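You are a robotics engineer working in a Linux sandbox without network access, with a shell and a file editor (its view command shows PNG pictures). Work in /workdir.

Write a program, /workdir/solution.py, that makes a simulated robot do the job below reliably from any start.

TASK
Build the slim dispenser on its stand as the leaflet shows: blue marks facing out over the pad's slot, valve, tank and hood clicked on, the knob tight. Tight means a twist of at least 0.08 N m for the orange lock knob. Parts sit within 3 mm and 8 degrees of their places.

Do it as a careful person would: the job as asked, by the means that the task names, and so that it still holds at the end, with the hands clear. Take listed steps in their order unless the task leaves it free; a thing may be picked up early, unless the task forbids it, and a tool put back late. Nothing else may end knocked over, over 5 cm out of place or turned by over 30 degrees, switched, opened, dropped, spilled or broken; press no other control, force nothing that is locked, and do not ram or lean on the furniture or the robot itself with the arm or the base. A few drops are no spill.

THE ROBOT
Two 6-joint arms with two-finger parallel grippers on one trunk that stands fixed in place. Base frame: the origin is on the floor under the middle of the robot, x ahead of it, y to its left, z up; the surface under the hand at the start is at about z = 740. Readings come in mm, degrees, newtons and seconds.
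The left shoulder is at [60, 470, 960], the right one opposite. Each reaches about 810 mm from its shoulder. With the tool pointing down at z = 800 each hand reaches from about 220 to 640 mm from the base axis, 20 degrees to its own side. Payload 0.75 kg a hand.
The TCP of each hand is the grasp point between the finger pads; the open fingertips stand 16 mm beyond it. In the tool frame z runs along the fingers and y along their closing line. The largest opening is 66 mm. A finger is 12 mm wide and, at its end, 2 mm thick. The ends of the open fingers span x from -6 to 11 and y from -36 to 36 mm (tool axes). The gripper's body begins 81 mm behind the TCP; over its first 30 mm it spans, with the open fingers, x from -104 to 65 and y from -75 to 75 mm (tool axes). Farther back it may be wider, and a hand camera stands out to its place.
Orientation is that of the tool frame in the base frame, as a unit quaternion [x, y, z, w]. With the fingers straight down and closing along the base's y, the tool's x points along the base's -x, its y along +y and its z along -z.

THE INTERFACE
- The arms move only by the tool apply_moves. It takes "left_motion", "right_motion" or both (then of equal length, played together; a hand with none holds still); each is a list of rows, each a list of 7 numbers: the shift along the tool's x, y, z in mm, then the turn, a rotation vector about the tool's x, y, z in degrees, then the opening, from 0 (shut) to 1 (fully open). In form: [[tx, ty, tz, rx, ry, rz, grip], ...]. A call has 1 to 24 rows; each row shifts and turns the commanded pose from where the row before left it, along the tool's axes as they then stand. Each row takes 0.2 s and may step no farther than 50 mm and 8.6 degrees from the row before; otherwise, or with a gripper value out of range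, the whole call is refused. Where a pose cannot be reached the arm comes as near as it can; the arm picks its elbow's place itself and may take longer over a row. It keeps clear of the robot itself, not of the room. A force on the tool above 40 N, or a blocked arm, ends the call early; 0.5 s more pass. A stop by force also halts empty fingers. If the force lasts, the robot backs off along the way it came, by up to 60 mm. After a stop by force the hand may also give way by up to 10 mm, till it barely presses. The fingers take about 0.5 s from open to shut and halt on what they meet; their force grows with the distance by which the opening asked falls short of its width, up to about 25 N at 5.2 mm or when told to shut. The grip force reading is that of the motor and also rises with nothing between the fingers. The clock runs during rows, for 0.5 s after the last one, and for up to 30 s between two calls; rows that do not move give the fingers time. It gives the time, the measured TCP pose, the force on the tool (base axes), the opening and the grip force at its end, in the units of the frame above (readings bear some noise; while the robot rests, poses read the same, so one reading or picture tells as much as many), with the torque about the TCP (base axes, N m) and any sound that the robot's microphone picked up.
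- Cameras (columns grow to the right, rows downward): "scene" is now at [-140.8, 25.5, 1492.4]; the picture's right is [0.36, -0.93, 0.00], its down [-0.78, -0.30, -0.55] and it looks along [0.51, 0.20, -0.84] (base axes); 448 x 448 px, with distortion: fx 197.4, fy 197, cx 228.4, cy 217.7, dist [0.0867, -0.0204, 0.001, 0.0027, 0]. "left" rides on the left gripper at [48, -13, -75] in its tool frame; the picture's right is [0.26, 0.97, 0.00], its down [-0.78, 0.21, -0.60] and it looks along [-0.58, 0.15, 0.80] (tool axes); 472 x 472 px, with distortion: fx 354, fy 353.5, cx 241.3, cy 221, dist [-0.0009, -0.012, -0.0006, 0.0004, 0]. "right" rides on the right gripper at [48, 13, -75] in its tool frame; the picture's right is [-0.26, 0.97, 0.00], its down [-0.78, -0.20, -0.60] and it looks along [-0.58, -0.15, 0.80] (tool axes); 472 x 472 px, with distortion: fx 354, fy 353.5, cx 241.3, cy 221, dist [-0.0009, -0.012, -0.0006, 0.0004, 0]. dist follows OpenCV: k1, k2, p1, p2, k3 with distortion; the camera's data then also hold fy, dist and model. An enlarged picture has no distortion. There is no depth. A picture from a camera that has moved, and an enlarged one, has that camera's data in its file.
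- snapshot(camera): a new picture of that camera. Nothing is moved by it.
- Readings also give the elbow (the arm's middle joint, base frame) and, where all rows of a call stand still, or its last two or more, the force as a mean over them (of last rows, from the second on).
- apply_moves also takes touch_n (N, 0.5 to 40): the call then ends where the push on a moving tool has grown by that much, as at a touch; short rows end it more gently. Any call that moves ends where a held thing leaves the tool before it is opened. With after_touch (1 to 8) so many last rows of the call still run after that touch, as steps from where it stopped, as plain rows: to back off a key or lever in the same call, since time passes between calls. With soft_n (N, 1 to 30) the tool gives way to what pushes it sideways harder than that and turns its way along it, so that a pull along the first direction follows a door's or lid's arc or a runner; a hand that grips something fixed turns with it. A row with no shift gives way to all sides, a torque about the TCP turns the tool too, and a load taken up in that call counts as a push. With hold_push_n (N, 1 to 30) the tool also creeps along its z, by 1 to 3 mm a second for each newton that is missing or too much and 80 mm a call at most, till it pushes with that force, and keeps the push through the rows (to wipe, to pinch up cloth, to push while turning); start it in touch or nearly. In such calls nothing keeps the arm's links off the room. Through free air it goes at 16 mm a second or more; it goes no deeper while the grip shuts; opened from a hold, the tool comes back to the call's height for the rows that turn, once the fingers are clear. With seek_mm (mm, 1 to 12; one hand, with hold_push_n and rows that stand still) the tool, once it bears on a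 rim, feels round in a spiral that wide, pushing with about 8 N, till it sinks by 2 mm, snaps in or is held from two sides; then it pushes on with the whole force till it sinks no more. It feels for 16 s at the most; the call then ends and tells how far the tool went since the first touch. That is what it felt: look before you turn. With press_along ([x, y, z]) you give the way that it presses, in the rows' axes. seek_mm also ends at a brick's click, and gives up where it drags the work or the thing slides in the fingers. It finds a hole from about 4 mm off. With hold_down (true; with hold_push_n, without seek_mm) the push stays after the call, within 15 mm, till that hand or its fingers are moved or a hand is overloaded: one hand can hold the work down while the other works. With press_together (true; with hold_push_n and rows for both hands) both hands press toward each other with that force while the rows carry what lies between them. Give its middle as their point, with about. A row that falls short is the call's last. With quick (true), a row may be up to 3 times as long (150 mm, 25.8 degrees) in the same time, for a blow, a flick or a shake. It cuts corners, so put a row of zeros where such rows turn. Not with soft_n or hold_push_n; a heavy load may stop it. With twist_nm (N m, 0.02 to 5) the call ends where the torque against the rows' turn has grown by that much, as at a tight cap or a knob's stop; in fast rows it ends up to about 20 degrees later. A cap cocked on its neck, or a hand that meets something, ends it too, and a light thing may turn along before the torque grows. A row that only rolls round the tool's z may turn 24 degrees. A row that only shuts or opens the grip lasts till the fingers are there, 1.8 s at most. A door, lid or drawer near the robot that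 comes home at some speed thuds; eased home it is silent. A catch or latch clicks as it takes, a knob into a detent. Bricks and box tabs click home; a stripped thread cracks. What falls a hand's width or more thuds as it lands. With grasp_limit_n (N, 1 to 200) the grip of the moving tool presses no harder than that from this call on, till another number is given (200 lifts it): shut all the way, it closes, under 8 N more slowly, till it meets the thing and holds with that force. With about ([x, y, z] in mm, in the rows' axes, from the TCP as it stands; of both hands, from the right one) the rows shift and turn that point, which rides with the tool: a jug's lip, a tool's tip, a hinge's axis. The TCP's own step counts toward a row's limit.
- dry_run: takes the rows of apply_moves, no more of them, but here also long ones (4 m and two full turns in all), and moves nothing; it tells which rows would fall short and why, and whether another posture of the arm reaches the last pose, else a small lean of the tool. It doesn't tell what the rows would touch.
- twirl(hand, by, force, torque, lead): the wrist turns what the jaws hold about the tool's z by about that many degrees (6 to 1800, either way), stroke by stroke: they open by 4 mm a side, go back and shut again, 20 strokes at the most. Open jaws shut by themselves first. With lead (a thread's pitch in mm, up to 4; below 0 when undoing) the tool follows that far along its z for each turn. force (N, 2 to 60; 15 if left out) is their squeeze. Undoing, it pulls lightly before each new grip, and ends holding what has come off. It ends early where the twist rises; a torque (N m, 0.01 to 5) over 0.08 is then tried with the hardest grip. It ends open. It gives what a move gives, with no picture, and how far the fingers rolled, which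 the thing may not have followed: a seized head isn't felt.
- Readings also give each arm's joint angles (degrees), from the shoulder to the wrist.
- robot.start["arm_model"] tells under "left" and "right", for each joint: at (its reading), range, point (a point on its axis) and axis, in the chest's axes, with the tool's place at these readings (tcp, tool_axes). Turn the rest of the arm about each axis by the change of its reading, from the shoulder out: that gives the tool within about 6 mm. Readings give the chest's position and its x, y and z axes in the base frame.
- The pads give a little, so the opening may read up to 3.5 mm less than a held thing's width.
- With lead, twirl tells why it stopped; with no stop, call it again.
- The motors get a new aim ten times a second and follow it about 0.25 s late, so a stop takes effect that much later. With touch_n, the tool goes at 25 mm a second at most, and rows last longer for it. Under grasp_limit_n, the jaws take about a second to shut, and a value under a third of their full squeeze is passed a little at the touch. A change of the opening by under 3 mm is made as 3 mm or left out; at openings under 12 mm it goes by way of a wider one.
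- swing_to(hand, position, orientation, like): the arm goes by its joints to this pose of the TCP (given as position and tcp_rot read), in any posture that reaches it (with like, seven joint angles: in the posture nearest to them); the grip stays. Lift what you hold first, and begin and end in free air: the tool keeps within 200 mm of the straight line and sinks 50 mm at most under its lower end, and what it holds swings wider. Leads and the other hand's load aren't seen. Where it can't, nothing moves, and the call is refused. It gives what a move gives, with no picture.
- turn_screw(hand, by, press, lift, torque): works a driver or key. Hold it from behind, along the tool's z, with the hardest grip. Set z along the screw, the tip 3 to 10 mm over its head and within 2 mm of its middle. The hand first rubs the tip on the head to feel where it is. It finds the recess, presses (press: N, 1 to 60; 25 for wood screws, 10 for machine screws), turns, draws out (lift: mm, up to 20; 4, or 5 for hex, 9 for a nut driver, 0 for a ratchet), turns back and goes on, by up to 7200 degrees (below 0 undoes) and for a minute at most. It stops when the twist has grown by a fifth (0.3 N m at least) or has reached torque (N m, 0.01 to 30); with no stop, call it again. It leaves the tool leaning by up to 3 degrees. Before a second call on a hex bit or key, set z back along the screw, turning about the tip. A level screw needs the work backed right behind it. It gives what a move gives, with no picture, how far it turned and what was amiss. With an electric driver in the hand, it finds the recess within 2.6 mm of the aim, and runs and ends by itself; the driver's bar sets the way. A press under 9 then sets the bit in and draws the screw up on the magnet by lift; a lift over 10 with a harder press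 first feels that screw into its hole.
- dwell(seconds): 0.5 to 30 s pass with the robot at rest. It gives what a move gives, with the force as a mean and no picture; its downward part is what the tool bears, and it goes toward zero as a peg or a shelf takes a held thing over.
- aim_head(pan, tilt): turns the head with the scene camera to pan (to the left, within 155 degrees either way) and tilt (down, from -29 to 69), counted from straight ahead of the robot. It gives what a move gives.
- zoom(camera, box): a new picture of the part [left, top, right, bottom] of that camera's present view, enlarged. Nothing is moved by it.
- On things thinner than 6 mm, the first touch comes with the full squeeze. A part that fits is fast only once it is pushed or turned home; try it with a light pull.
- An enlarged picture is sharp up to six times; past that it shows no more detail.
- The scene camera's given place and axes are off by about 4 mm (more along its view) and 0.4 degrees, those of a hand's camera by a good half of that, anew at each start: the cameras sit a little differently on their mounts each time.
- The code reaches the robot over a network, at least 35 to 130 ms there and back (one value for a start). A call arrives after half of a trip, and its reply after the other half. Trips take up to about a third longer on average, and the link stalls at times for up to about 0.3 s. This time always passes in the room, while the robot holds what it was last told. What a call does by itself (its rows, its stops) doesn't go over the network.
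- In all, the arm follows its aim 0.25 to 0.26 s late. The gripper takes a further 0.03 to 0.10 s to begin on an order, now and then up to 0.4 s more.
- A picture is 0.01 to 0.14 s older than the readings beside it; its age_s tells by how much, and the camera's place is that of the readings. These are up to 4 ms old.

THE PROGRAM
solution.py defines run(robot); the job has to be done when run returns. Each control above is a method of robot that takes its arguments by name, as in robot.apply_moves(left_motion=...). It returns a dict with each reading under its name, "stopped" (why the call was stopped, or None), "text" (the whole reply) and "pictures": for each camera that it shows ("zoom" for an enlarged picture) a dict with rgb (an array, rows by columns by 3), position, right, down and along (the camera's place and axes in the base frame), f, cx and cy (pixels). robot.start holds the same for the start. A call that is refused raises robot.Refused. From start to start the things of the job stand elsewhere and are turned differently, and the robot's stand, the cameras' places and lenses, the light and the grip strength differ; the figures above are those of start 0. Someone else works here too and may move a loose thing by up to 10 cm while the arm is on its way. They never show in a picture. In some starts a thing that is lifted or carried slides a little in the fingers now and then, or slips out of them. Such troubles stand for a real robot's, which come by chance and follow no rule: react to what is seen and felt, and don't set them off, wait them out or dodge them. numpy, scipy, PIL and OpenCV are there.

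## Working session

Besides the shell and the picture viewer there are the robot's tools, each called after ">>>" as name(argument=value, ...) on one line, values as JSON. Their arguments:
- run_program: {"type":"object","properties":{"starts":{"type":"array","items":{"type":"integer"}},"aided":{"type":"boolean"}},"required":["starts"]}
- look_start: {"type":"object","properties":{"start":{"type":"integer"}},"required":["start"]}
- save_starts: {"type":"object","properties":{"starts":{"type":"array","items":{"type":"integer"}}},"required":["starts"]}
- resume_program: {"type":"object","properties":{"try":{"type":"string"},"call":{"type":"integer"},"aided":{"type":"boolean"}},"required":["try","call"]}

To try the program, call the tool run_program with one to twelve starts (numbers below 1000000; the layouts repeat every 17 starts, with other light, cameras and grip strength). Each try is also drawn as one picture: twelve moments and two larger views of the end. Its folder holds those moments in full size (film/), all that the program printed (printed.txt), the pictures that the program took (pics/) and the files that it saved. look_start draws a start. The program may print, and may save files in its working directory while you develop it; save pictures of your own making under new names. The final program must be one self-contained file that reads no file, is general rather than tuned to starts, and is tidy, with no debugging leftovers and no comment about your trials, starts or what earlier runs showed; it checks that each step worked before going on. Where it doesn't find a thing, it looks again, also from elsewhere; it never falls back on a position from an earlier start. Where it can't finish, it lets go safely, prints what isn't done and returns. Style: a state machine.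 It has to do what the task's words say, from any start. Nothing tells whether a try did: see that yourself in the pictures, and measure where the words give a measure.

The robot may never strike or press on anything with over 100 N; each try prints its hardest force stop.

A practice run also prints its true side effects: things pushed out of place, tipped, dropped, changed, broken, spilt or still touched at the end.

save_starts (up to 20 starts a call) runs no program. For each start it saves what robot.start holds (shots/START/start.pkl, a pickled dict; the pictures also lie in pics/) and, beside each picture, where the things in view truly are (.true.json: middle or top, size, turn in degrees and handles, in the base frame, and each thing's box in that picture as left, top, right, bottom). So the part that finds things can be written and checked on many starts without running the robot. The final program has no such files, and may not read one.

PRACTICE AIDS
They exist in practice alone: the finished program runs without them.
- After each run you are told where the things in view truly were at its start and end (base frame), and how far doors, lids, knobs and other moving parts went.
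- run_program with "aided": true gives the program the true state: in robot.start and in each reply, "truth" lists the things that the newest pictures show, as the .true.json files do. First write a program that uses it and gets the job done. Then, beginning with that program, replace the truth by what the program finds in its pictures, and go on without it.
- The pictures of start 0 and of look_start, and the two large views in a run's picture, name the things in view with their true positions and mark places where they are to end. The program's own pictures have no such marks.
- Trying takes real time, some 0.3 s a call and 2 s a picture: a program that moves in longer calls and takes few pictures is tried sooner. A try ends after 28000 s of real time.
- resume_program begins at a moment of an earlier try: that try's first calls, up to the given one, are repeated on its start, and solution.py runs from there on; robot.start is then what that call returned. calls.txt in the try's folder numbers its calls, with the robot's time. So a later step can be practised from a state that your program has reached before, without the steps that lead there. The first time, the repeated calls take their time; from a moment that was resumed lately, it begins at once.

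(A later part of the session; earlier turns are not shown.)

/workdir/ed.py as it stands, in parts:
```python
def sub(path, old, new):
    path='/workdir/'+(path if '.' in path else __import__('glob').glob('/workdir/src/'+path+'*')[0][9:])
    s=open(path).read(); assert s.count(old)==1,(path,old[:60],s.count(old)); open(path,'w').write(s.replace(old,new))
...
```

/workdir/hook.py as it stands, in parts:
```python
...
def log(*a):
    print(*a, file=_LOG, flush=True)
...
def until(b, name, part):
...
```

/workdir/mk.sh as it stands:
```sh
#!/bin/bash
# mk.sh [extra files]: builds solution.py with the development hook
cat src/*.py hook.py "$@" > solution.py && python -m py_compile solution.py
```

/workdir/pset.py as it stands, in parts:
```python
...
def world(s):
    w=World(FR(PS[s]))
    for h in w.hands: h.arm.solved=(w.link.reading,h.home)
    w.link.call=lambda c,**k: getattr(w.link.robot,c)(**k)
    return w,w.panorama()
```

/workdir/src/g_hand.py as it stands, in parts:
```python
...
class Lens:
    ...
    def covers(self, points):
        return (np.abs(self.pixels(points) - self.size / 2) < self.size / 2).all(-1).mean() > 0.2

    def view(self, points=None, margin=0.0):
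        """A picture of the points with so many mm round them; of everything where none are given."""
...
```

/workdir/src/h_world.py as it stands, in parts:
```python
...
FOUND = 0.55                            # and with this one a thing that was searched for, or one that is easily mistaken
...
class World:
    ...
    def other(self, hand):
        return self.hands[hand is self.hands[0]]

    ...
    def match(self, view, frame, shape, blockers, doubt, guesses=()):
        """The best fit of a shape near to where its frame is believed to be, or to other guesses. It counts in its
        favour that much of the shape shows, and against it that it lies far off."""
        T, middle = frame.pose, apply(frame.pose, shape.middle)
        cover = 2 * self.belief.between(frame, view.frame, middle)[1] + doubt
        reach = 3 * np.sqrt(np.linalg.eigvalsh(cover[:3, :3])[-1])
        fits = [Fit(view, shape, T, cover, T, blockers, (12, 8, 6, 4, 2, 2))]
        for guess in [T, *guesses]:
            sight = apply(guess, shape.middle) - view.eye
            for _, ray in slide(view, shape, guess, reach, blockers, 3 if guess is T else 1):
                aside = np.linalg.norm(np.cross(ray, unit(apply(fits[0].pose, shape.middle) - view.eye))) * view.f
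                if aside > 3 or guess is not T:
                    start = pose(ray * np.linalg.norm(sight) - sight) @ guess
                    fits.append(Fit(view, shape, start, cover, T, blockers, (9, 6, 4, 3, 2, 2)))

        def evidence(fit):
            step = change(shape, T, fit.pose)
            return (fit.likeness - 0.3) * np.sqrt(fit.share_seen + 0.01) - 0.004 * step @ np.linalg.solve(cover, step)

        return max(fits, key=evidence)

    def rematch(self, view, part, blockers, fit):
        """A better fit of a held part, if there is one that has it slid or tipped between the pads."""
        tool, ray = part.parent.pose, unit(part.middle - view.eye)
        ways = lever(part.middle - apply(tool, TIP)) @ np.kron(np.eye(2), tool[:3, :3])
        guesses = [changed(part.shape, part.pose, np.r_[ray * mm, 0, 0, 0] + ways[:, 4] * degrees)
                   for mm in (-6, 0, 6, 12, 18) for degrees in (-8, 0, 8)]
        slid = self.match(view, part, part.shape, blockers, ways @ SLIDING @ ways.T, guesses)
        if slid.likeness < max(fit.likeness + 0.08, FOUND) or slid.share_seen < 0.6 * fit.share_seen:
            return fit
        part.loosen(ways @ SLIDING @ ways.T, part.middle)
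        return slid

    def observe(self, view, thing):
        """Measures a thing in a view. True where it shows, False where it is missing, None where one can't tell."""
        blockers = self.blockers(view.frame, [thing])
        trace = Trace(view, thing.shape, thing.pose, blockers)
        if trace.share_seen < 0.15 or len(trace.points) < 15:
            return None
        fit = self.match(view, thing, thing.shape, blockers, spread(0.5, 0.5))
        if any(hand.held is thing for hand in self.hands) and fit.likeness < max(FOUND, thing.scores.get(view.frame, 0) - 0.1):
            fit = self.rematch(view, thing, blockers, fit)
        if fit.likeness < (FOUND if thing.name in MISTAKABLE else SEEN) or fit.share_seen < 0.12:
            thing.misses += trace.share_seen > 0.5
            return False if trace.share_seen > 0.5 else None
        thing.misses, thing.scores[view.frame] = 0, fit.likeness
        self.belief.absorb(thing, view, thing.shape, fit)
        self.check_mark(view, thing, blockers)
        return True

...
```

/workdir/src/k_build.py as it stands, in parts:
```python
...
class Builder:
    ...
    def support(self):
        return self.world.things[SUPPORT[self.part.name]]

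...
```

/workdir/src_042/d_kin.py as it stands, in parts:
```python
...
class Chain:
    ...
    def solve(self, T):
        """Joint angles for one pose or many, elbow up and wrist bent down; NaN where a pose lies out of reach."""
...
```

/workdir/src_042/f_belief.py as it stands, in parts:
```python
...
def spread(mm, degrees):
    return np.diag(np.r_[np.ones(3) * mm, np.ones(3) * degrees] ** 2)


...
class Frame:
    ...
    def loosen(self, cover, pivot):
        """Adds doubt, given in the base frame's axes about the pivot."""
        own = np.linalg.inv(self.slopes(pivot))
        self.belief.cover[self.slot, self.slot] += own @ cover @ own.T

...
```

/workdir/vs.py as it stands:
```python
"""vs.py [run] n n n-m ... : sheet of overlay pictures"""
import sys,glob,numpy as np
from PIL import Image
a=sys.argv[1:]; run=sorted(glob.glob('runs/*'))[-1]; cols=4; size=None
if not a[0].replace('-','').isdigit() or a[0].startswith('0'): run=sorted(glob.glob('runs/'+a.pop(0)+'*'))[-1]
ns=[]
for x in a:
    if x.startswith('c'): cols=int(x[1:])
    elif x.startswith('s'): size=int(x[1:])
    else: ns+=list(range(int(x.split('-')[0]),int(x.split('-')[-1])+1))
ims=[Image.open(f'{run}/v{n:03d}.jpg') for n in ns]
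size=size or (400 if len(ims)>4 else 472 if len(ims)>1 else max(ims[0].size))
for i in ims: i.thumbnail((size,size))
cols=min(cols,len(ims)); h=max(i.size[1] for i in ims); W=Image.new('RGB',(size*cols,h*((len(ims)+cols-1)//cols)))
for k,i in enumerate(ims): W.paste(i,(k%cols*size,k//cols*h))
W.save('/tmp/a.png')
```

```bash
cd /workdir && sed -n 261,520p src/k_build.py; cat hook.py
```

```text
    def align(self):
        """Brings the part down to just over the rim, in line with it. The hood has next to no play."""
        hand, name = self.hand, self.part.name
        rim = RIM[name]
        for height in sorted({PASSING[name] + 17, rim + 17, rim + 10}, reverse=True):
            if height < self.miss()[2] + 2:
                if False in self.watch() and not self.pecks and self.setbacks < 3:
                    raise Setback('the cameras disagree about the %s' % name)
                hand.steer(self.placing(height), self.foot())
        for _ in range(3):
            self.watch()
            error = twist_between(hand.pose, self.placing())[3:]
            if np.linalg.norm(error) < 1.5 and (name != 'hood' or abs(error[2]) < 0.4):
                break
            hand.glide(self.placing(rim + 8), 6)
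        if self.unsupported():
            raise Setback('the %s is not on its seat' % self.support().name)
        hand.creep(self.placing(rim + 4), self.foot())
        self.watch()
        for _ in range(4):
            miss = self.miss(rim)
            if np.hypot(miss[0], miss[1]) < 0.7:
                break
            hand.creep(self.placing(rim + max(miss[2] - 0.5, 2)), self.foot())
        return self.insert

    def set_down(self):
        self.hand.descend(self.placing(), self.foot())
        return self.release

    def insert(self):
        """Lowers the part onto its seat. Where it lands on the rim instead, it is lifted off for another go."""
        hand, name = self.hand, self.part.name
        before, proud = self.miss()[2], PROUD.get(name, 0)
        for _ in range(3):
            hand.descend(self.placing(proud), self.foot(), RIM[name] - proud)
            if not proud + 2.5 < self.miss()[2] < RIM[name] - 1:
                break
        hand.bear((SETTLING.get(name, 4),))
        self.support().loosen(spread(0.3, 0.1), self.support().middle)
        self.inspect()
        self.watch()
        _, height, turned = self.offset()
        sinking = proud + 2.5 < height < min(before, RIM[name]) - 1.5
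        if height < INSIDE[name] and turned < (4 if name == 'hood' else 8) and not sinking:
            return self.click if name in CLICKS else self.release
        hand.bear((0,))
        if sinking:
            return self.insert
        hand.creep(self.placing(max(RIM[name] + 5, height + 4)), self.foot())
        hand.arm.touching = False
        self.pecks += 1
        if self.pecks % 8 == 0:
            raise Setback('the %s does not go in' % name)
        return self.align

    def click(self):
        self.hand.bear((10, 16, 22), self.latched)
        self.hand.bear((0,))
        return self.release

    def release(self):
        hand, part = self.hand, self.part
        hand.held = None
        part.hang_on(self.world.stand)
        hand.arm.set_opening(hand.held_width + 14)
        hand.withdraw(10 * (part.pose[2, 2] > 0.9))
        if not self.move.seats:
            part.loosen(spread(1.5, 2.0), part.middle)
        return self.verify if self.move.seats else self.survey

    # ----------------------------------------------------------------------- making fast

    def latched(self):
        """Whether as many catches were heard to hold as there should be by now."""
        wanted = sum(name not in self.todo[1:] for name in CLICKS)
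        return self.link.snaps - self.link.pops + self.unheard >= wanted

    def reach_top(self, thing, height, opening):
        """Brings the handiest hand near to the top of a part that sits in its place."""
        world, point = self.world, apply(thing.pose, UP * height)
        hand, self.arc = widest_arc(world, thing, point, opening)
        self.hand = hand
        world.park(world.other(hand))
        hand.arm.set_opening(opening)
        world.travel(hand, backed(pose(point) @ self.arc[len(self.arc) // 2], 45))
        self.review()

    def review(self):
        """Measures the part anew where it sits."""
        for thing, doubt in ((self.support(), spread(0.5, 0.2)), (self.part, spread(1.5, 1.5))):
            if thing is not self.world.stand:
                thing.loosen(doubt, thing.middle)
        self.part.found = any(self.watch())
        if not self.part.found or not self.mounted():
            raise Setback('the %s is not on its seat' % self.part.name)

    def press(self):
        """Presses the part home with the fingertips, and all that lies under it. The catches do not take under a
        push on the knob, so the fingertips go on the hood to both sides of it. A loose part is also set upright."""
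        thing = self.support() if self.part.kind is KNOB else self.part
        opening, height = TOPS[thing.name]
        self.presses += 1
        self.reach_top(thing, height, opening)
        hand, T = self.hand, self.arc[len(self.arc) // 2]
        edge = TIP + (5 * (T[2, 0] < -0.1), 0, 0)

        def touching(above):
            return pose(apply(thing.pose, UP * height) + UP * above - apply(T, edge)) @ T

        hand.glide(touching(10), 8)
        self.watch()
        hand.creep(touching(4), edge)
        hand.descend(touching(0), edge)
        if thing.name in CLICKS:
            hand.bear((6, 11, 16, 21, 26)[:3 + self.presses], self.latched)
        else:
            hand.bear((3,))
            hand.creep(pose((apply(self.seat(), UP * height) - apply(thing.pose, UP * height)) * (1, 1, 0)) @ hand.pose)
            hand.bear((8,))
        hand.bear((3,))
        hand.withdraw(15)
        return self.verify

    def around(self, i, sunk=0.0):
        """A pose of the arc round the knob. Leaning fingers reach a little past its axis, so as not to slide off."""
        ahead = self.arc[i][:3, 2] * (1, 1, 0)
        return pose(apply(self.part.pose, UP * (4 + 3 * np.linalg.norm(ahead) - sunk)) + 5 * ahead) @ self.arc[i]

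    def stroke(self, stops, grip):
        """Turns the knob along the arc with a grip of so many N. Gives the mean of the twists read at the stops after
        the first, or None where the fingers lost hold."""
        hand, first, twists = self.hand, stops[0], []
        here = min(range(len(self.arc)), key=lambda i: gap(self.arc[i], hand.pose)[1])
        hand.follow([self.around(i) for i in [*range(here, first, -1), first]])
        self.review()
        for _ in range(2):
            if np.linalg.norm(hand.miss(self.around(first))) > 0.6:
                hand.creep(self.around(first))
        hand.arm.touching = True
        if grip:
            hand.arm.set_opening(0, grasp_limit_n=grip)
        for start, end in zip(stops, stops[1:]):
            if hand.arm.follow([hand.as_read(self.around(i, (i - first) / (stops[-1] - first))) for i in range(start + 1, end + 1)]):
                hand.arm.set_opening(42)
                hand.withdraw()
                return None
            twists.append(hand.twist_about(self.part.middle))
        hand.arm.set_opening(42)
        hand.arm.touching = False
        return np.mean(twists)

    def tight(self):
        return sum(twist > TWIST for twist in self.twists) >= 2

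    def wind(self):
        """Brings the open fingers round the knob."""
        self.reach_top(self.part, 6, 42)
        self.hand.glide(self.around(len(self.arc) // 2), 8)
        self.drag = None
        return self.run_down

    def run_down(self):
        """Runs the knob down its thread, with a grip so light that it hardly rocks the stack."""
        stalled = len(self.heights) > 3 and self.heights[-4] - 0.3 < self.heights[-1] < 3
        if stalled or len(self.heights) * len(self.arc) > 700:
            return self.tighten
        held = self.stroke((0, len(self.arc) - 1), 1.5) is not None
        self.heights.append(self.offset()[1])
        return self.run_down if held else self.wind

    def tighten(self):
        """Turns the knob on in short, firm strokes, which slip when it is tight. The twist on it is what the arm
        reads beyond its own drag, as felt with open fingers."""
        stops = np.unique(np.clip(len(self.arc) // 2 + np.array([-5, 0, 2, 4]), 0, len(self.arc) - 1))
        if self.drag is None:
            self.drag = self.stroke(stops, 0)
            return self.wind if self.drag is None else self.tighten
        if len(self.twists) > 60:
            raise Setback('the knob does not get tight')
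        twist = self.stroke(stops, min(10 + 2.5 * sum(twist > TWIST / 3 for twist in self.twists), 24))
        self.twists.append(0.0 if twist is None else twist - self.drag)
        if twist is None:
            return self.wind
        if not self.tight():
            return self.tighten
        self.hand.withdraw()
        return self.verify

    def verify(self):
        """Goes on to the next part only when this one is seen to be home and heard to be fast."""
        part = self.part
        self.review()
        if part.kind is KNOB and not self.tight():
            return self.wind
        (_, height, turned), fast = self.offset(), self.latched() or part.name not in PROUD
        if self.presses < 4 and not (fast and (height < 1.3 and turned < 3.5 or part.kind is KNOB or self.presses > 1)):
            return self.press
        if height > 2.5 + (part.kind is KNOB) or not (fast or self.setbacks > 2):
            raise Setback('the %s does not go home' % part.name)
        if part.name in PROUD:
            self.unheard = sum(name not in self.todo[1:] for name in CLICKS) - self.link.snaps + self.link.pops
        part.put(self.world.stand.pose @ part.kind.seat, spread(0.4, 0.3), self.world.stand)
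        self.todo.remove(part.name)
        self.setbacks = self.presses = 0
        return self.survey

    # ----------------------------------------------------------------------- setbacks

    def recover(self):
        """Carries on with a part that is still in the fingers; else backs the hands off and looks at everything anew."""
        world = self.world
        for hand in world.hands:
            if hand.held and hand.width < hand.held_width - 2.5:
                hand.held.found, hand.held = False, None
            if hand.held:
                world.park(world.other(hand))
                if self.move.seats and self.mounted():
                    return self.release
                low = world.clearance(hand, hand.q, hand.width, [hand.held], (hand.held.kind, hand.held.local)) < 10
                return self.lift if low else self.carry
            if hand.arm.touching or world.clearance(hand, hand.q, hand.width) < 10:
                hand.arm.set_opening(hand.width + 14)
                hand.withdraw()
        return self.survey

    def let_go(self):
        """The last resort: lowers a part that is still in the fingers till it bears on something, and lets go."""
        for hand in self.world.hands:
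            part, hand.held = hand.held, None
            if part:
                hand.descend(raised(hand.pose, TABLE - apply(part.pose, part.shape.points)[:, 2].min()), TIP)
            if hand.arm.touching:
                hand.arm.set_opening(hand.width + 14)
                hand.withdraw()
        return None


def run(robot):
    Builder(robot).run()


# ---- development hook
import time as _time, os as _os, traceback as _tb
from PIL import Image as _Image
np.set_printoptions(suppress=True, precision=1, linewidth=200)
_LOG = open('log.txt', 'w'); _N = [0]; _B = [None]; _SH = []; _SB = []
def log(*a):
    print(*a, file=_LOG, flush=True)
def _rel(th):
    w = _B[0].world
    if th.name not in PARTS or not w.stand.found: return ''
    E = inv(w.stand.pose @ th.kind.seat) @ th.pose
    s = f' seat{E[:3,3]} {turn_of(E)}' if np.linalg.norm(E[:3, 3]) < 100 else f' at{th.middle}'
    if isinstance(th.parent, Frame) and any(th.parent is h.tool for h in w.hands) and _B[0].move:
        G = th.local @ _B[0].move.grip.pose
        s += f' inhand{apply(G, TIP) - TIP} {turn_of(G)}'
    return s
_match = World.match
def _m(self, view, frame, shape, blockers, *doubt):
    T0 = frame.pose; fit = _match(self, view, frame, shape, blockers, *doubt)
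    view.items = getattr(view, 'items', []) + [(shape, fit.pose, blockers, fit.likeness)]
    view.note = f'{getattr(frame, "name", "fingers")} s={fit.likeness:.2f} p={fit.paint:.2f} v={fit.share_seen:.2f} d={change(shape, T0, fit.pose)}'
    if not hasattr(frame, 'name'): log('     ', view.note)
    return fit
World.match = _m
_obs = World.observe
def _o(self, view, th):
    view.note = th.name; r = _obs(self, view, th); log('     ', getattr(view, 'n', ''), r, view.note, _rel(th)); return r
World.observe = _o
def _flush():
    while _SH:
        view = _SH.pop(0); sc = 1.0 if view.size[0] < 600 else 0.7
        im = cv2.resize(np.clip(255 * (view.rgb / 255.) ** 0.75, 0, 255).astype(np.uint8), None, fx=sc, fy=sc)
        for uv, score in getattr(view, 'dots', []):
            for u, v in (uv + .5) * sc - .5: cv2.circle(im, (int(u * 16), int(v * 16)), 9, (0, 255, 0) if score > SEEN else (255, 0, 255), -1, cv2.LINE_AA, 4)
        if view.who != 'scene': im = np.ascontiguousarray(im[::-1, ::-1])
        cv2.putText(im, f'{view.n} {view.who[0]} {view.state}', (4, 16), 0, .55, (255, 255, 0), 1, cv2.LINE_AA)
        _Image.fromarray(im).save(f'v{view.n:03d}.jpg', quality=88)
_m2 = World.match
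def _m3(self, view, frame, shape, blockers, *doubt):
    fit = _m2(self, view, frame, shape, blockers, *doubt)
    view.dots = getattr(view, 'dots', []) + [(Trace(view, shape, fit.pose, blockers, 5.0).uv, fit.likeness)]
    return fit
World.match = _m3
_adopt = World.adopt
def _ad(self, view, thing, fit, *a):
    if fit: view.dots = getattr(view, 'dots', []) + [(Trace(view, thing.shape, fit.pose, (), 5.0).uv, merit(fit) - FOUND + SEEN)]
    r = _adopt(self, view, thing, fit, *a); log('      seek', thing.name, r, fit and (round(merit(fit), 2), apply(fit.pose, thing.shape.middle), fit.pose[:3, 2])); return r
World.adopt = _ad
def _tag(view, who):
    _flush(); _N[0] += 1; view.n, view.who, view.state = _N[0], who, _B[0].now; _SH.append(view); return view
_view = Lens.view
Lens.view = lambda self, *a, **k: _tag(_view(self, *a, **k), self.name)
_pano = World.panorama
World.panorama = lambda self, *a, **k: _tag(_pano(self, *a, **k), 'scene')
def _hoodrel():
    b = _B[0]
    if b.now not in ('align', 'insert') or b.part.name != 'hood': return ''
    E = inv(b.seat()) @ b.part.pose
    return f'HOOD {E[0,3]:.2f} {E[1,3]:.2f} {E[2,3]:.2f} {wrap(heading(E[:3,0]), 180):.2f}'
_call = Link.call; _C = [0]
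def _c(self, control, **k):
    r = _call(self, control, **k); _C[0] += 1
    side = 'left' if 'left_motion' in k else 'right' if 'right_motion' in k else None
    if side:
        arm = next(h.arm for h in _B[0].world.hands if h.side == side)
        snd = [l for l in r['text'].split('\n') if l.startswith(('sound', 'heard')) or 'click' in l or 'thud' in l or 'crack' in l]
        log(f"  t{r['t']:.0f} {side[0]}{len(k[side + '_motion'])} at{arm.read[:3,3]} lag{twist_between(arm.read, arm.aim)} F{arm.force} w{arm.width}", f'M{arm.reading("moment")[2]:.2f}' if _B[0].now in ('run_down', 'tighten') else '', {a: b for a, b in k.items() if 'motion' not in a} or '', r['stopped'] or '', *snd, _hoodrel())
    return r
Link.call = _c
def _wrap(name):
    f = getattr(Builder, name)
    def g(self):
        self.now = name; m = self.move; self.__dict__.pop('wake', None)
        if name not in ('wake', 'grasp', 'lift', 'click', 'release') and not (name == 'run_down' and len(self.heights) % 4): _save(self, name)
        log(name.upper(), *((m.part.name, m.hand.side, m.grip.width, round(angle((m.start @ m.grip.pose)[:3,2], -UP)), round(m.cost, 1), 'seat' if m.seats else 'shove' if len(m.path) else f'aside{m.goal[:3,3]}') if m and name in ('approach', 'align', 'set_down') else (self.part.name, np.array(self.offset()), self.link.snaps, self.link.pops) if name in ('run_down', 'press', 'verify', 'release', 'insert', 'click') else (np.array(self.offset()), self.drag, np.round(self.twists[-1:], 2).tolist()) if name == 'tighten' else ()), f'cpu{_time.process_time():.0f} #{_CALLS[0]}')
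        try: return f(self)
        except (Setback, self.refusal) as e: log('SETBACK', e); _SB.append(f'{name}:{str(e)[:60]}'); raise
    g.__name__ = name
    setattr(Builder, name, g)
for _n in [n for n in 'wake survey scout plan approach shove grasp lift carry align insert click wind run_down tighten set_down release verify press recover let_go'.split() if hasattr(Builder, n)]: _wrap(_n)
import pickle as _pk
_REC = []; _Z = [0]
_zoom = Link.zoom
_TR = {}
def _truth(r):
    for l in r['text'].split('\n'):
        if l.startswith('heard'): log('   ZOOM', l)
    t = r.get('truth') or []
    t = t.get('things', []) if isinstance(t, dict) else t
    out = ''
    for th in t:
        for key in ('body', 'hood', 'knob', 'valve'):
            if key in th['name'] and 'centre' in th:
                v = (*map(int, th['centre']), th.get('tilt'), *([int(th['yaw'])] if key == 'knob' else []))
                if _TR.get(key) != v: _TR[key] = v; out += f' {key}{v}'
    if out: log('   TRUE', out)
def _z(self, camera, box):
    _Z[0] += 1; r = self.robot.zoom(camera=camera, box=[int(round(v)) for v in box]); _truth(r); return r['pictures']['zoom']
Link.zoom = _z
_m4 = World.match
def _m5(self, view, frame, shape, blockers, *doubt):
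    fit = _m4(self, view, frame, shape, blockers, *doubt)
    if getattr(view, 'who', 'scene') != 'scene' and hasattr(frame, 'name'):
        names = {id(t.shape): n for n, t in self.things.items()}; names[id(BODY_SHAPE)] = 'BODY'; names[id(LIMB_SHAPE)] = 'LIMB'
        names.update({id(finger_shape(h.width)): h.width for h in self.hands})
        _REC.append(dict(z=_Z[0] - 1, n=view.n, name=frame.name, camera=view.camera, T=fit.pose, like=fit.likeness, seen=fit.share_seen, state=view.state, blockers=[(names[id(s)], T) for s, T in blockers]))
    return fit
World.match = _m5
def main(b): b.run()

class _Stop(BaseException): pass
def until(b, name, part):
    f = getattr(Builder, name)
    def g(self):
        if self.todo[0] == part and (name != 'release' or self.move.seats): raise _Stop
        return f(self)
    setattr(Builder, name, g)
    try: b.run()
    except _Stop: pass
    setattr(Builder, name, f)
_cm = World.check_mark
def _cm2(self, view, th, bl):
    T = th.pose; _cm(self, view, th, bl)
    if gap(T, th.pose)[1] > 90: log('      FLIPPED', th.name)
World.check_mark = _cm2

_rm = World.rematch
def _rm2(self, view, th, bl, fit):
    note, dots = view.note, list(view.dots); r = _rm(self, view, th, bl, fit)
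    if r is fit: view.note, view.dots = note + ' (rematched)', dots
    else: log('      SLID', th.name, round(fit.likeness, 2), round(r.likeness, 2), change(th.shape, fit.pose, r.pose)); _SB.append(f'slid {th.name} {fit.likeness:.2f}>{r.likeness:.2f} {np.linalg.norm(change(th.shape, fit.pose, r.pose)[:3]):.0f}mm')
    return r
World.rematch = _rm2

# ---- checkpoints for resume_program
_CALLS = [0]
class _Counting:
    def __init__(self, robot): self._r = robot
    def __getattr__(self, n):
        v = getattr(self._r, n)
        if n in ('start', 'Refused') or not callable(v): return v
        def f(*a, **k):
            _CALLS[0] += 1; return v(*a, **k)
        return f
def _shared():
    d = {'K' + n: k for n, k in dict(FIXTURES, **PARTS, neighbour=NEIGHBOUR).items()}
    d.update({'S' + n[1:]: k.shape for n, k in list(d.items())})
    d.update({'C' + n: c for n, c in globals().items() if isinstance(c, type)})
    return d
def _save(b, state):
    ids = {id(v): k for k, v in _shared().items()}
    ids[id(b.world.link.robot)] = 'robot'; ids[id(b.refusal)] = 'refusal'; ids[id(b.link.reading)] = 'reading'
    class P(_pk.Pickler):
        def persistent_id(self, o): return ids.get(id(o))
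        def reducer_override(self, o):
            if 'C' + type(o).__name__ in ids.values() and not isinstance(o, (type, BaseException)):
                return object.__new__, (type(o),), {k: v for k, v in o.__dict__.items() if k not in ('solved', 'trouble')}
            return NotImplemented
    _os.makedirs('ck', exist_ok=True)
    with open(f'ck/{_CALLS[0]:04d}_{state}_{b.todo[0] if b.todo else ""}.pkl', 'wb') as f: P(f).dump(b)
    _pk.dump({k: v for k, v in b.link.reading.items() if k != 'pictures'}, open(f.name.replace('ck/', 'ck/r'), 'wb'))
def load(robot, run, call):
    import glob
    name = sorted(glob.glob(f'/workdir/runs/{run}*/ck/{call:04d}_*'), key=_os.path.getmtime)[-1]
    d = dict(_shared(), robot=robot, refusal=robot.Refused, reading=None)
    class U(_pk.Unpickler):
        def persistent_load(self, k): return d[k]
    b = U(open(name, 'rb')).load(); b.trouble = None; b.__dict__.setdefault('unseen', 0); b.move and b.move.__dict__.setdefault('path', ()); [t.__dict__.setdefault(k, 0) for t in b.world.things.values() for k in ('misses', 'marked')]; [t.__dict__.setdefault('scores', {}) for t in b.world.things.values()]; _CALLS[0] = call
    b.link.reading = robot.start if 'left_position' in robot.start else robot.dwell(seconds=0.5)
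    for h in b.world.hands: h.arm.solved = (None, None)
    return b, name.split('/')[-1][5:].rsplit('_', 1)[0]
RESUME = None
def run(robot):
    robot = _Counting(robot)
    if RESUME:
        b, state = load(robot, *RESUME); _B[0] = b; log('RESUMED', state)
        b.wake = getattr(b, state)
    else:
        b = _B[0] = Builder(robot)
    b.now = ''
    try: main(b)
    except Exception as e: log(_tb.format_exc()); print('EXC', repr(e)[:200])
    print('snaps', b.link.snaps, 'pops', b.link.pops, 'unheard', b.unheard, 'twists', np.round(b.twists, 2).tolist()[-6:], 'strokes', len(b.heights), len(b.twists))
    if _SB: print('SETBACKS', *_SB, sep=' | ')
    _flush(); _pk.dump(_REC, open('fits.pkl', 'wb'))
def tru(b, keys=('body','hood','knob')):
    t = b.link.reading.get('truth') or []
    t = t.get('things', []) if isinstance(t, dict) else t
    return ' '.join(f"{k}:{th['centre'][0]:.0f},{th['centre'][1]:.0f},{th['centre'][2]:.0f}/{th['yaw']:.0f}/{th['tilt']}" for k in keys for th in t if k in th['name'])
_srch = World.search
def _srch2(self, view, names, due=None):
    if getattr(view, 'who', '') == 'scene':
        for n in PARTS:
            if n not in _B[0].todo:
                th = self.things[n]; bl = self.blockers(view.frame, [th]); tr = Trace(view, th.shape, th.pose, bl)
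                if tr.share_seen > 0.5 and len(tr.points) >= 15:
                    f = _match(self, view, th, th.shape, bl, spread(0.5, 0.5)); log('      stock', n, round(tr.share_seen, 2), round(f.likeness, 2))
    return _srch(self, view, names, due)
World.search = _srch2
```

```bash
cd /workdir && cat st.sh sm.sh && ls runs | tail -12 && grep -n "^ALIGN strainer\|^INSERT strainer\|SETBACK\|^RELEASE strainer\|^CARRY" runs/052_start53/log.txt | cut -c1-110 | sed -n 1,60p
```

```text
#!/bin/bash
# st.sh run: the sequence of states in one line
for r in runs/$1*; do echo -n "$r: "; grep "^\(APPROACH\|ALIGN\|SET_DOWN\|SETBACK\|SCOUT\|RECOVER\|Trace\)\|FLIPPED" $r/log.txt | sed 's/ cpu.*//; s/aside.*/aside/; s/APPROACH/A/; s/ALIGN [a-z]*/=>/; s/SET_DOWN [a-z]*/v/; s/left/L/; s/right/R/; s/ seat//' | cut -c1-70 | tr '\n' ';'; echo; done
#!/bin/bash
# sm.sh RUN from-pattern to-pattern: states, sounds and truth between two patterns
grep "^[A-Z]\|heard\|TRUE" runs/$1*/log.txt | sed 's/ cpu[0-9]*//; s/lag.*heard/heard/' | cut -c1-110 | awk "/$2/{f=1} f{print} f&&/$3/{exit}"
050_start49
051_start49
052_start51
052_start52
052_start53
052_start54
052_start55
052_start56
053_start51
054_start53
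055_start53
056_start54
46:CARRY cpu12 #33
132:CARRY cpu23 #91
226:CARRY cpu35 #144
335:CARRY cpu47 #205
382:CARRY cpu56 #238
481:CARRY cpu68 #301
576:CARRY cpu79 #359
583:ALIGN strainer right 40.3 45 0.4 seat cpu80 #363
626:INSERT strainer [ 0.8 29.7  1. ] 2 0 cpu85 #381
640:ALIGN strainer right 40.3 45 0.4 seat cpu86 #390
657:INSERT strainer [ 1.2 33.1  1.6] 2 0 cpu87 #398
671:ALIGN strainer right 40.3 45 0.4 seat cpu87 #407
692:INSERT strainer [ 0.8 30.8  0.3] 2 0 cpu89 #415
706:ALIGN strainer right 40.3 45 0.4 seat cpu90 #424
720:INSERT strainer [ 0.5 30.7  0.5] 2 0 cpu91 #429
734:ALIGN strainer right 40.3 45 0.4 seat cpu92 #438
749:INSERT strainer [ 1.2 30.7  0.8] 2 0 cpu93 #444
763:ALIGN strainer right 40.3 45 0.4 seat cpu94 #453
784:INSERT strainer [ 1.3 30.1  0.4] 2 0 cpu95 #461
798:ALIGN strainer right 40.3 45 0.4 seat cpu96 #470
812:INSERT strainer [ 0.7 32.6  0.3] 2 0 cpu97 #475
826:ALIGN strainer right 40.3 45 0.4 seat cpu98 #484
851:INSERT strainer [ 1.7 29.3  0.8] 2 0 cpu99 #496
865:SETBACK the strainer does not go in
871:CARRY cpu101 #508
878:ALIGN strainer right 40.3 47 0.4 seat cpu101 #512
907:INSERT strainer [ 0.8 28.1  1.6] 2 0 cpu104 #524
928:RELEASE strainer [1.  0.3 1.7] 2 1 cpu104 #540
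972:SETBACK the hood is not where it was
1011:SETBACK the hood is nowhere to be seen
1050:SETBACK the hood is not where it was
1090:SETBACK the hood is nowhere to be seen
1129:SETBACK the hood is nowhere to be seen
1168:SETBACK no hand can take the hood
1206:SETBACK the hood is nowhere to be seen
1245:SETBACK the hood is nowhere to be seen
1279:SETBACK the hood is not where it was
1304:SETBACK no hand can take the hood
```

```bash
cd /workdir && sed -n '576,660p' runs/052_start53/log.txt | sed 's/inhand.*//; s/lag.*F\[/F[/' | cut -c1-170
```

```text
CARRY cpu79 #359
  t406 r22 at[469.6  31.8 998.8] F[3.4 3.9 0.4] w38.8    
      132 True strainer s=0.73 p=0.93 v=0.96 d=[-0.2 -0.1 -0.2 -0.   0.2 -0.1]  seat[ 0.7  1.3 56.9] [  0.7   0.5 -57.2] 
      133 True strainer s=0.68 p=0.95 v=0.96 d=[ 0.1  0.1 -0.1 -0.   0.1 -0. ]  seat[ 0.8  1.4 56.8] [  0.7   0.5 -57.2] 
      133 None tank  seat[-0.3  0.7 -0.2] [0.6 0.2 0.5]
      133 None stand 
  t412 l21 at[463.7 170.1 977.9] F[-3.1  0.8  0. ] w66.0    
ALIGN strainer right 40.3 45 0.4 seat cpu80 #363
      134 True tank s=0.61 p=1.00 v=0.63 d=[-0.9 -0.2  1.   0.6  0.1 -0.2]  seat[-0.3  0.7 -0.2] [0.7 0.2 0.5]
      134 True strainer s=0.58 p=0.72 v=0.94 d=[ 6.9  8.1  0.  -0.3  0.2  0.4]  seat[ 7.1  6.9 58.1] [  0.7   0.4 -57.1] 
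      134 None stand 
      135 True strainer s=0.69 p=0.95 v=0.96 d=[-0.1 -0.   0.   0.   0.  -0. ]  seat[ 7.1  6.9 58.1] [  0.7   0.4 -57.1] 
      135 None tank  seat[-0.3  0.7 -0.2] [0.7 0.1 0.5]
      135 None stand 
  t414 r5 at[464.3  23.  984.3] F[ 2.3  3.9 -1. ] w38.8    
      136 True tank s=0.61 p=1.00 v=0.62 d=[ 0.4 -0.2 -0.1  0.2  0.   0.1]  seat[-0.3  0.7 -0.2] [0.7 0.1 0.5]
      SLID strainer 0.4 0.64 [-5.6 -0.5 -0.2  0.1 -1.1 -0.4]
      136 True strainer s=0.64 p=0.90 v=0.75 d=[-5.8 -3.5 -1.1 -0.4 -0.7 -0.3]  seat[-3.8 -4.7 41. ] [  0.6  -0.4 -57.6] 
      136 None stand 
      SLID strainer 0.42 0.69 [ 7.4  2.5 -2.2  0.9 -1.5  1.3]
      137 True strainer s=0.69 p=0.94 v=0.95 d=[8.8 5.  0.1 0.9 0.1 0.1]  seat[ 4.9  0.6 41.2] [  1.3   0.1 -57.6] 
      137 None tank  seat[-0.3  0.7 -0.2] [0.7 0.1 0.5]
      137 None stand 
  t416 r2 at[458.7  21.5 978.5] F[2.1 4.5 0.4] w38.8    
      138 True tank s=0.60 p=1.00 v=0.62 d=[-0.3 -0.1 -0.2  0.2  0.  -0. ]  seat[-0.3  0.7 -0.2] [0.7 0.1 0.5]
      138 True strainer s=0.51 p=0.69 v=0.83 d=[-3.3 -0.5  0.3  0.5  0.6 -2.3] (rematched)  seat[-4.  -0.8 35.7] [  1.4   0.6 -60.5] 
      138 None stand 
      139 True strainer s=0.69 p=0.95 v=0.96 d=[ 0.  -0.5 -0.1  0.1  0.3  0.5]  seat[-4.1 -1.  35.7] [  1.4   0.6 -58.9] 
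      139 None tank s=0.28 p=0.84 v=0.17 d=[-0.1  2.3  0.5 -0.5  0.2 -0.1]  seat[-0.3  0.7 -0.2] [0.7 0.1 0.5]
      139 None stand 
  t418 r1 at[462.1  22.2 977.3] F[-2.5 -4.2 -0.5] w38.8    
      140 True tank s=0.58 p=1.00 v=0.62 d=[ 0.  -0.1 -0.2  0.2 -0.1 -0. ]  seat[-0.3  0.7 -0.2] [0.7 0.1 0.5]
      SLID strainer 0.5 0.58 [-6.1 -4.2 -0.2  1.   0.6  0.5]
      140 True strainer s=0.58 p=0.94 v=0.89 d=[-6.3 -4.3 -0.   1.6  0.9  0.4]  seat[-7.5 -3.7 34.7] [  2.    2.3 -56.5] 
      140 None stand 
      SLID strainer 0.54 0.73 [ 2.7  1.5 -0.8 -0.3 -0.8  3.4]
      141 True strainer s=0.73 p=0.93 v=0.96 d=[ 4.4  2.3  0.6 -2.3 -0.5 -0. ]  seat[-3.  -2.1 35.2] [  0.2   0.7 -56.6] 
      141 None tank s=0.26 p=1.00 v=0.16 d=[-0.2  2.1  0.4 -0.2  0.1 -0. ]  seat[-0.3  0.7 -0.2] [0.7 0.1 0.5]
      141 None stand 
  t420 r2 at[464.5  24.4 972.5] F[-2.1 -4.  -0.9] w38.8    
      142 True tank s=0.53 p=1.00 v=0.53 d=[ 0.  -0.   0.1  0.1  0.   0. ]  seat[-0.3  0.7 -0.2] [0.7 0.1 0.5]
      142 True strainer s=0.70 p=0.91 v=0.79 d=[-3.5 -0.5 -0.2  2.  -0.2 -0.7]  seat[-3.7  0.2 30.5] [  1.7   1.4 -58.2] 
      142 None stand 
      143 True strainer s=0.71 p=0.94 v=0.96 d=[ 1.5  0.3 -0.4 -0.7  0.1  1.2]  seat[-3.7  0.2 30.5] [  1.5   1.3 -57. ] 
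      143 None tank s=0.29 p=1.00 v=0.19 d=[ 0.5  3.   1.1 -0.7  0.   0.3]  seat[-0.3  0.7 -0.2] [0.7 0.1 0.5]
      143 None stand 
  t422 r1 at[468.8  23.2 971.1] F[-2.8 -3.3 -0.1] w38.8    
  t422 r1 at[469.1  23.  971.3] F[-1.2 -2.8 -0.7] w38.8    
  t423 r1 at[469.2  23.  971.5] F[-0.6 -1.7  0.6] w38.8    
  t424 r1 at[468.8  23.2 971.5] F[-0.4 -1.9 -0.5] w38.8    
INSERT strainer [ 0.8 29.7  1. ] 2 0 cpu85 #381
  t425 r1 at[468.4  23.6 970.8] F[2.6 2.5 3.4] w38.8    
  t425 r1 at[468.4  23.6 970.8] F[0.4 2.  4.3] w38.8    
  t426 r1 at[468.3  23.5 970.8] F[2.1 2.  5.1] w38.8    
  t428 r4 at[467.9  23.8 971.5] F[ 0.2  0.6 -0.3] w38.8    
      144 True strainer s=0.74 p=0.93 v=0.96 d=[ 1.1  0.4 -0.3 -0.4  0.   0. ]  seat[ 1.1 -0.1 29.4] [  1.6   0.4 -57.1] 
      145 True tank s=0.52 p=1.00 v=0.51 d=[ 0.3 -0.   0.1  0.2 -0.   0. ]  seat[-0.2  0.7 -0.1] [0.8 0.1 0.5]
      145 True strainer s=0.68 p=0.93 v=0.82 d=[-1.2  0.1  0.5  1.4 -0.1  0.7]  seat[ 0.1  0.1 29.8] [  2.4   0.9 -56.7] 
      145 None stand 
      146 True strainer s=0.71 p=0.94 v=0.96 d=[ 0.7  0.3 -0.4 -0.6  0.   0.2]  seat[ 0.2  0.1 29.8] [  2.3   0.8 -56.5] 
      146 None tank s=0.31 p=0.87 v=0.19 d=[ 0.1  2.7  0.8 -0.6  0.   0.3]  seat[-0.1  0.7 -0.2] [0.7 0.1 0.5]
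      146 None stand 
  t430 r4 at[468.1  24.1 971.9] F[ 1.1  1.9 -0.5] w38.8    
  t430 r1 at[468.   22.6 972.8] F[-1.3  0.  -1. ] w38.8    
ALIGN strainer right 40.3 45 0.4 seat cpu86 #390
      147 True tank s=0.53 p=1.00 v=0.54 d=[ 0.1  0.1 -0.1  0.2 -0.   0.1]  seat[-0.1  0.7 -0.2] [0.8 0.1 0.5]
      147 True strainer s=0.65 p=0.93 v=0.81 d=[-0.7 -0.   0.2  0.7 -0.   0.4]  seat[-0.1 -1.5 31.1] [  2.    0.9 -56.8] 
      147 None stand 
      148 True strainer s=0.72 p=0.93 v=0.96 d=[ 0.7  0.2 -0.3 -0.4  0.   0.1]  seat[-0.1 -1.5 31.1] [  2.    0.9 -56.7] 
      148 None tank s=0.17 p=1.00 v=0.17 d=[ 0.1  0.3  0.4 -0.1 -0.2  0.3]  seat[-0.   0.7 -0.2] [0.8 0.1 0.5]
      148 None stand 
  t432 r1 at[468.   22.8 973.7] F[-0.8 -0.8 -1.1] w38.8    
      149 True tank s=0.52 p=1.00 v=0.57 d=[-0.2 -0.1  0.1  0.1 -0.  -0. ]  seat[-0.1  0.7 -0.2] [0.8 0.1 0.5]
      149 True strainer s=0.66 p=0.88 v=0.81 d=[-0.5  0.1 -0.1  0.3  0.1  0. ]  seat[-0.4 -1.2 31.9] [  2.    1.1 -56.6] 
      149 None stand 
      150 True strainer s=0.72 p=0.94 v=0.96 d=[ 0.6  0.2 -0.3 -0.3  0.  -0.1]  seat[-0.3 -1.2 31.9] [  2.    1.1 -56.6] 
      150 None tank s=0.24 p=0.87 v=0.16 d=[ 0.2  1.9  0.3 -0.9 -0.1  0.4]  seat[-0.   0.7 -0.1] [0.8 0.1 0.5]
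      150 None stand 
  t433 r1 at[467.7  23.4 974.2] F[-0.8 -0.2 -1.3] w38.8    
  t434 r1 at[467.7  23.8 974.6] F[-1.  -0.1 -0.4] w38.8    
  t435 r1 at[469.   23.5 974.6] F[-0.8 -0.6 -1.9] w38.8    
INSERT strainer [ 1.2 33.1  1.6] 2 0 cpu87 #398
  t436 r2 at[468.9  22.6 970.9] F[2.4 3.3 0.7] w38.8    
  t436 r1 at[470.1  22.4 970.9] F[2.  4.  3.1] w38.8    
  t437 r1 at[469.8  21.9 970.9] F[4.5 5.  2.5] w38.8    
```

```bash
cd /workdir && python vs.py 052_start53 134 136 138 140 145 146 c3 s420
```

```text
(no output)
```

View /tmp/a.png

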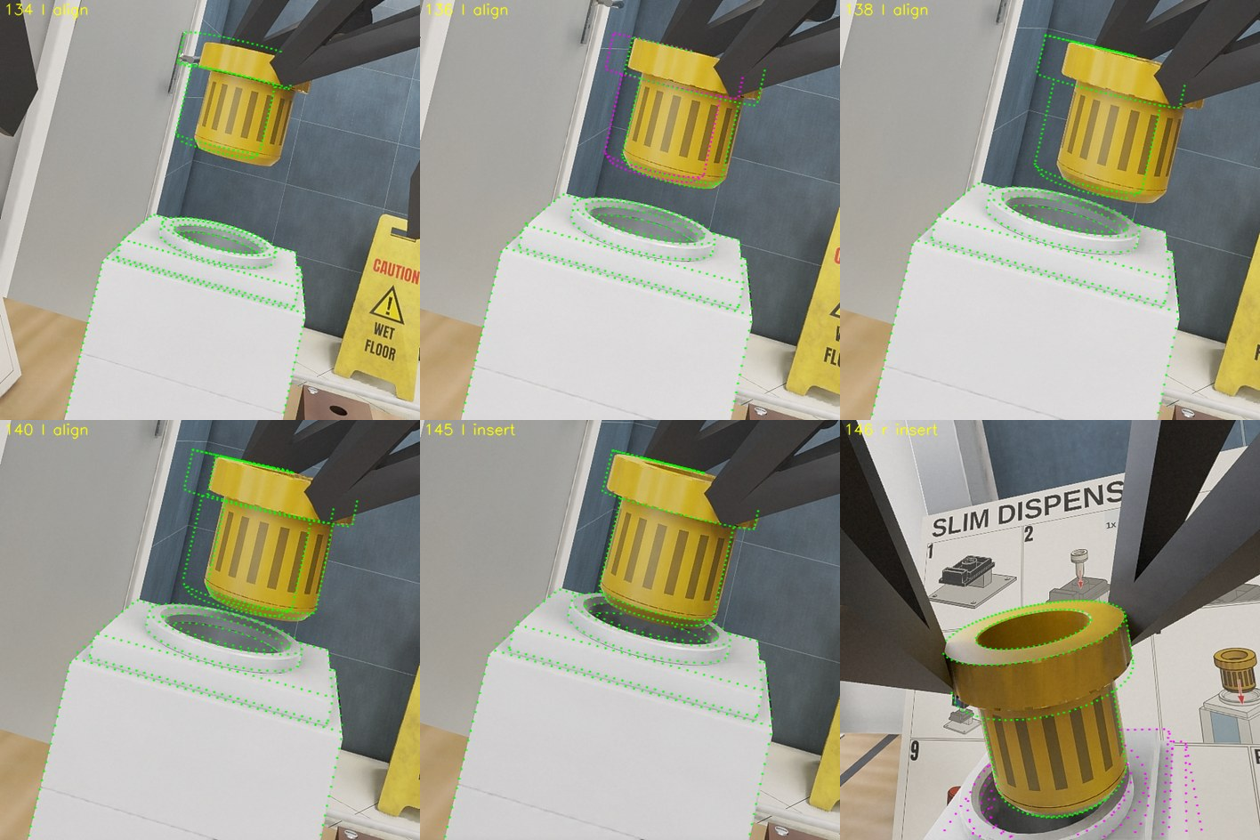

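```bash
cd /workdir && cat > t36.py <<'E'
import re,glob,sys,numpy as np,collections
D=collections.defaultdict(list)
for f in sorted(glob.glob('runs/04[5-9]*/log.txt')+glob.glob('runs/05*/log.txt')):
    for l in open(f):
        m=re.match(r'\s+(\d+) True (\w+) s=([\d.]+) p=([\d.]+) v=([\d.]+) d=\[([^\]]*)\]',l)
        if m:
            d=np.array(m[6].split(),float); D[m[2]].append((float(m[3]),float(m[4]),float(m[5]),np.linalg.norm(d[:3]),f,m[1]))
for k,v in D.items():
    a=np.array([x[:4] for x in v]); print(k,len(a),'s',np.percentile(a[:,0],[2,10,50]).round(2),'p',np.percentile(a[:,1],[1,3,10,50]).round(2),'low p&moved',sum((a[:,1]<0.8)&(a[:,3]>2.5)), 'low p',sum(a[:,1]<0.8))
for k,v in D.items():
    for x in v:
        if x[1]<0.8 and x[3]>2.5: print(k,*[round(y,2) for y in x[:4]],x[4][5:-8],x[5],end=' | ')
E
python t36.py; cat off.py
```

```text
tank 1358 s [0.53 0.62 0.74] p [0.6  0.67 0.8  1.  ] low p&moved 3 low p 131
hood 1625 s [0.62 0.64 0.77] p [0.83 0.89 0.95 1.  ] low p&moved 1 low p 5
pad 437 s [0.63 0.7  0.86] p [0.91 0.92 0.97 1.  ] low p&moved 0 low p 1
strainer 597 s [0.53 0.6  0.7 ] p [0.69 0.75 0.89 0.97] low p&moved 2 low p 45
knob 795 s [0.75 0.8  0.84] p [0.59 0.62 0.73 0.99] low p&moved 0 low p 99
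valve 347 s [0.61 0.66 0.83] p [0.6  0.61 0.68 0.97] low p&moved 0 low p 72
pump 494 s [0.58 0.65 0.73] p [0.91 0.93 0.96 0.99] low p&moved 0 low p 0
stand 702 s [0.67 0.71 0.77] p [0.88 0.93 0.97 1.  ] low p&moved 0 low p 2
holder 26 s [0.75 0.81 0.86] p [0.66 0.8  0.97 1.  ] low p&moved 1 low p 1
nozzle 515 s [0.54 0.6  0.7 ] p [0.78 0.87 0.93 1.  ] low p&moved 0 low p 6
rack 34 s [0.58 0.67 0.91] p [0.23 0.26 0.36 0.9 ] low p&moved 1 low p 12
tank 0.64 0.69 0.24 3.98 047_start50 139 | tank 0.73 0.75 0.58 2.57 052_start52 80 | tank 0.8 0.79 0.95 2.58 052_start56 76 | hood 0.48 0.79 0.61 4.04 049_start49 28 | strainer 0.58 0.72 0.94 10.64 052_start53 134 | strainer 0.51 0.69 0.83 3.35 052_start53 138 | holder 0.74 0.58 0.73 21.26 047_start49 6 | rack 0.71 0.54 0.65 16.59 046_start46 6 | """offline access to checkpoints: b = ck('037_start4', call)"""
import os,glob,sys
_src=''.join(open(f).read() for f in sorted(glob.glob('/workdir/src/*.py')))+open('/workdir/hook.py').read().replace("open('log.txt', 'w')","sys.stdout")
exec(compile(_src,'all','exec'))
class _R:
    Refused=RuntimeError
def ck(run, call):
    name=sorted(glob.glob(f'/workdir/runs/{run}*/ck/{call:04d}_*'),key=os.path.getmtime)[-1]
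    r=_R(); r.start=_pk.load(open(name.replace('/ck/','/ck/r'),'rb')) if os.path.exists(name.replace('/ck/','/ck/r')) else None
    d=dict(_shared(),robot=r,refusal=r.Refused,reading=None)
    class U(_pk.Unpickler):
        def persistent_load(self,k): return d[k]
    b=U(open(name,'rb')).load(); _B[0]=b; b.link.reading=r.start
    for h in b.world.hands: h.arm.solved=(b.link.reading, h.home) if r.start is None else (None,None)
    return b
import json
def pic(run,n):
    f=glob.glob(f'/workdir/runs/{run}*/pics/{n:03d}_*.png')[0]; d=json.load(open(f[:-3]+'json'))
    d['rgb']=np.array(_Image.open(f).convert('RGB')); return d
def pano(b,run,n): return View(joined([pic(run,k) for k in range(n,n+6)]),b.world.head.frame)
_Image.Image.save0=_Image.Image.save
```

```bash
cd /workdir && cat ed.py | head -30 && python - <<'E'
from ed import *
sub('h',"""favour that much of the shape shows, and against it that it lies far off.""","""favour that much of the shape shows and in the right colours, and against it that it lies far off.""")
sub('h',"""            return (fit.likeness - 0.3) * np.sqrt(fit.share_seen + 0.01) - 0.004 * step @ np.linalg.solve(cover, step)
""","""            support = (fit.edges * (0.3 + 0.7 * fit.paint) - 0.25) * np.sqrt(fit.share_seen + 0.01)
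            return support - 0.004 * step @ np.linalg.solve(cover, step)
""")
sub('h',"""        if any(hand.held is thing for hand in self.hands) and fit.likeness < max(FOUND, thing.scores.get(view.frame, 0) - 0.1):
""","""        in_hand = any(hand.held is thing and hand.camera is view.frame for hand in self.hands)
        if in_hand and fit.likeness < max(FOUND, thing.scores.get(view.frame, 0) - 0.1):
""")
sub('h',"""        if slid.likeness < max(fit.likeness + 0.08, FOUND) or slid.share_seen < 0.6 * fit.share_seen:
""","""        if slid.likeness < max(fit.likeness + 0.08, FOUND) or slid.share_seen < 0.6 * fit.share_seen or slid.paint < fit.paint - 0.1:
""")
sub('k',"""        for hand in world.hands:
            if hand.lens.covers(part.corners) and""","""        for hand in (self.hand, world.other(self.hand)):
            if hand.lens.covers(part.corners) and""")
sub('k',"""        if self.pecks % 8 == 0:
""","""        if self.pecks % (8 if name == 'hood' else 4) == 0:
            self.support().loosen(spread(2.0, 0.5), self.support().middle)
""")
E
cat > x7.py <<'E'
RESUME=('052_start53',359)
def main(b):
    until(b,'survey','hood')
E
./mk.sh x7.py
```

```text
def sub(path, old, new):
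    path='/workdir/'+(path if '.' in path else __import__('glob').glob('/workdir/src/'+path+'*')[0][9:])
    s=open(path).read(); assert s.count(old)==1,(path,old[:60],s.count(old)); open(path,'w').write(s.replace(old,new))
def cut(path, start, end, new):
    """replaces from start up to (not including) end"""
    path='/workdir/'+(path if '.' in path else __import__('glob').glob('/workdir/src/'+path+'*')[0][9:])
    s=open(path).read(); assert s.count(start)==1,(path,start,s.count(start)); i=s.index(start); j=s.index(end,i+1) if end else len(s); open(path,'w').write(s[:i]+new+s[j:])
```

>>> resume_program(try="052_start53", call=359, aided=true)

```text
start 53: the program ran to its end; ended at 433 s after 35 calls; force stops 0; side effects: none; picture: runs/057_start53/film.png
truly, at the start (base frame, mm): white nozzle middle [371.0, 28.0, 760.0], turned 140.0 degrees; blue pump middle [375.0, -150.0, 784.0], turned -90.0 degrees; grey push pad middle [485.0, -105.0, 775.0], turned -90.0 degrees; yellow strainer middle [548.0, -35.0, 758.0], turned 92.0 degrees; red valve middle [375.0, -200.0, 776.0], turned -90.0 degrees; dispenser tank body middle [491.0, 191.0, 768.0], turned 64.0 degrees; tank hood middle [577.0, 357.0, 757.0], turned -77.0 degrees; orange lock knob middle [370.0, 106.0, 747.0], turned 50.0 degrees
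truly, at the end (base frame, mm): white nozzle middle [471.0, 40.0, 782.0], turned 117.0 degrees; grey push pad middle [429.0, 40.0, 807.0], turned -91.0 degrees; yellow strainer middle [469.0, 40.0, 919.0], turned 45.0 degrees; dispenser tank body middle [470.0, 40.0, 852.0], turned -89.0 degrees; tank hood middle [577.0, 357.0, 757.0], turned -77.0 degrees; orange lock knob middle [370.0, 106.0, 747.0], turned 50.0 degrees; dispenser leaflet middle [695.0, 38.0, 873.0], turned -90.0 degrees; blue cartridge middle [450.0, 520.0, 772.0], turned -90.0 degrees
truly, parts that move: light switch rocker turns from -7 (shut) to 7 (open) degrees: 7 at the start, 7 to 7 on the way, 7 at the end
snaps 2 pops 0 unheard 0 twists [] strokes 0 0
```

```bash
cd /workdir && ./mk.sh
```

```text
(no output)
```

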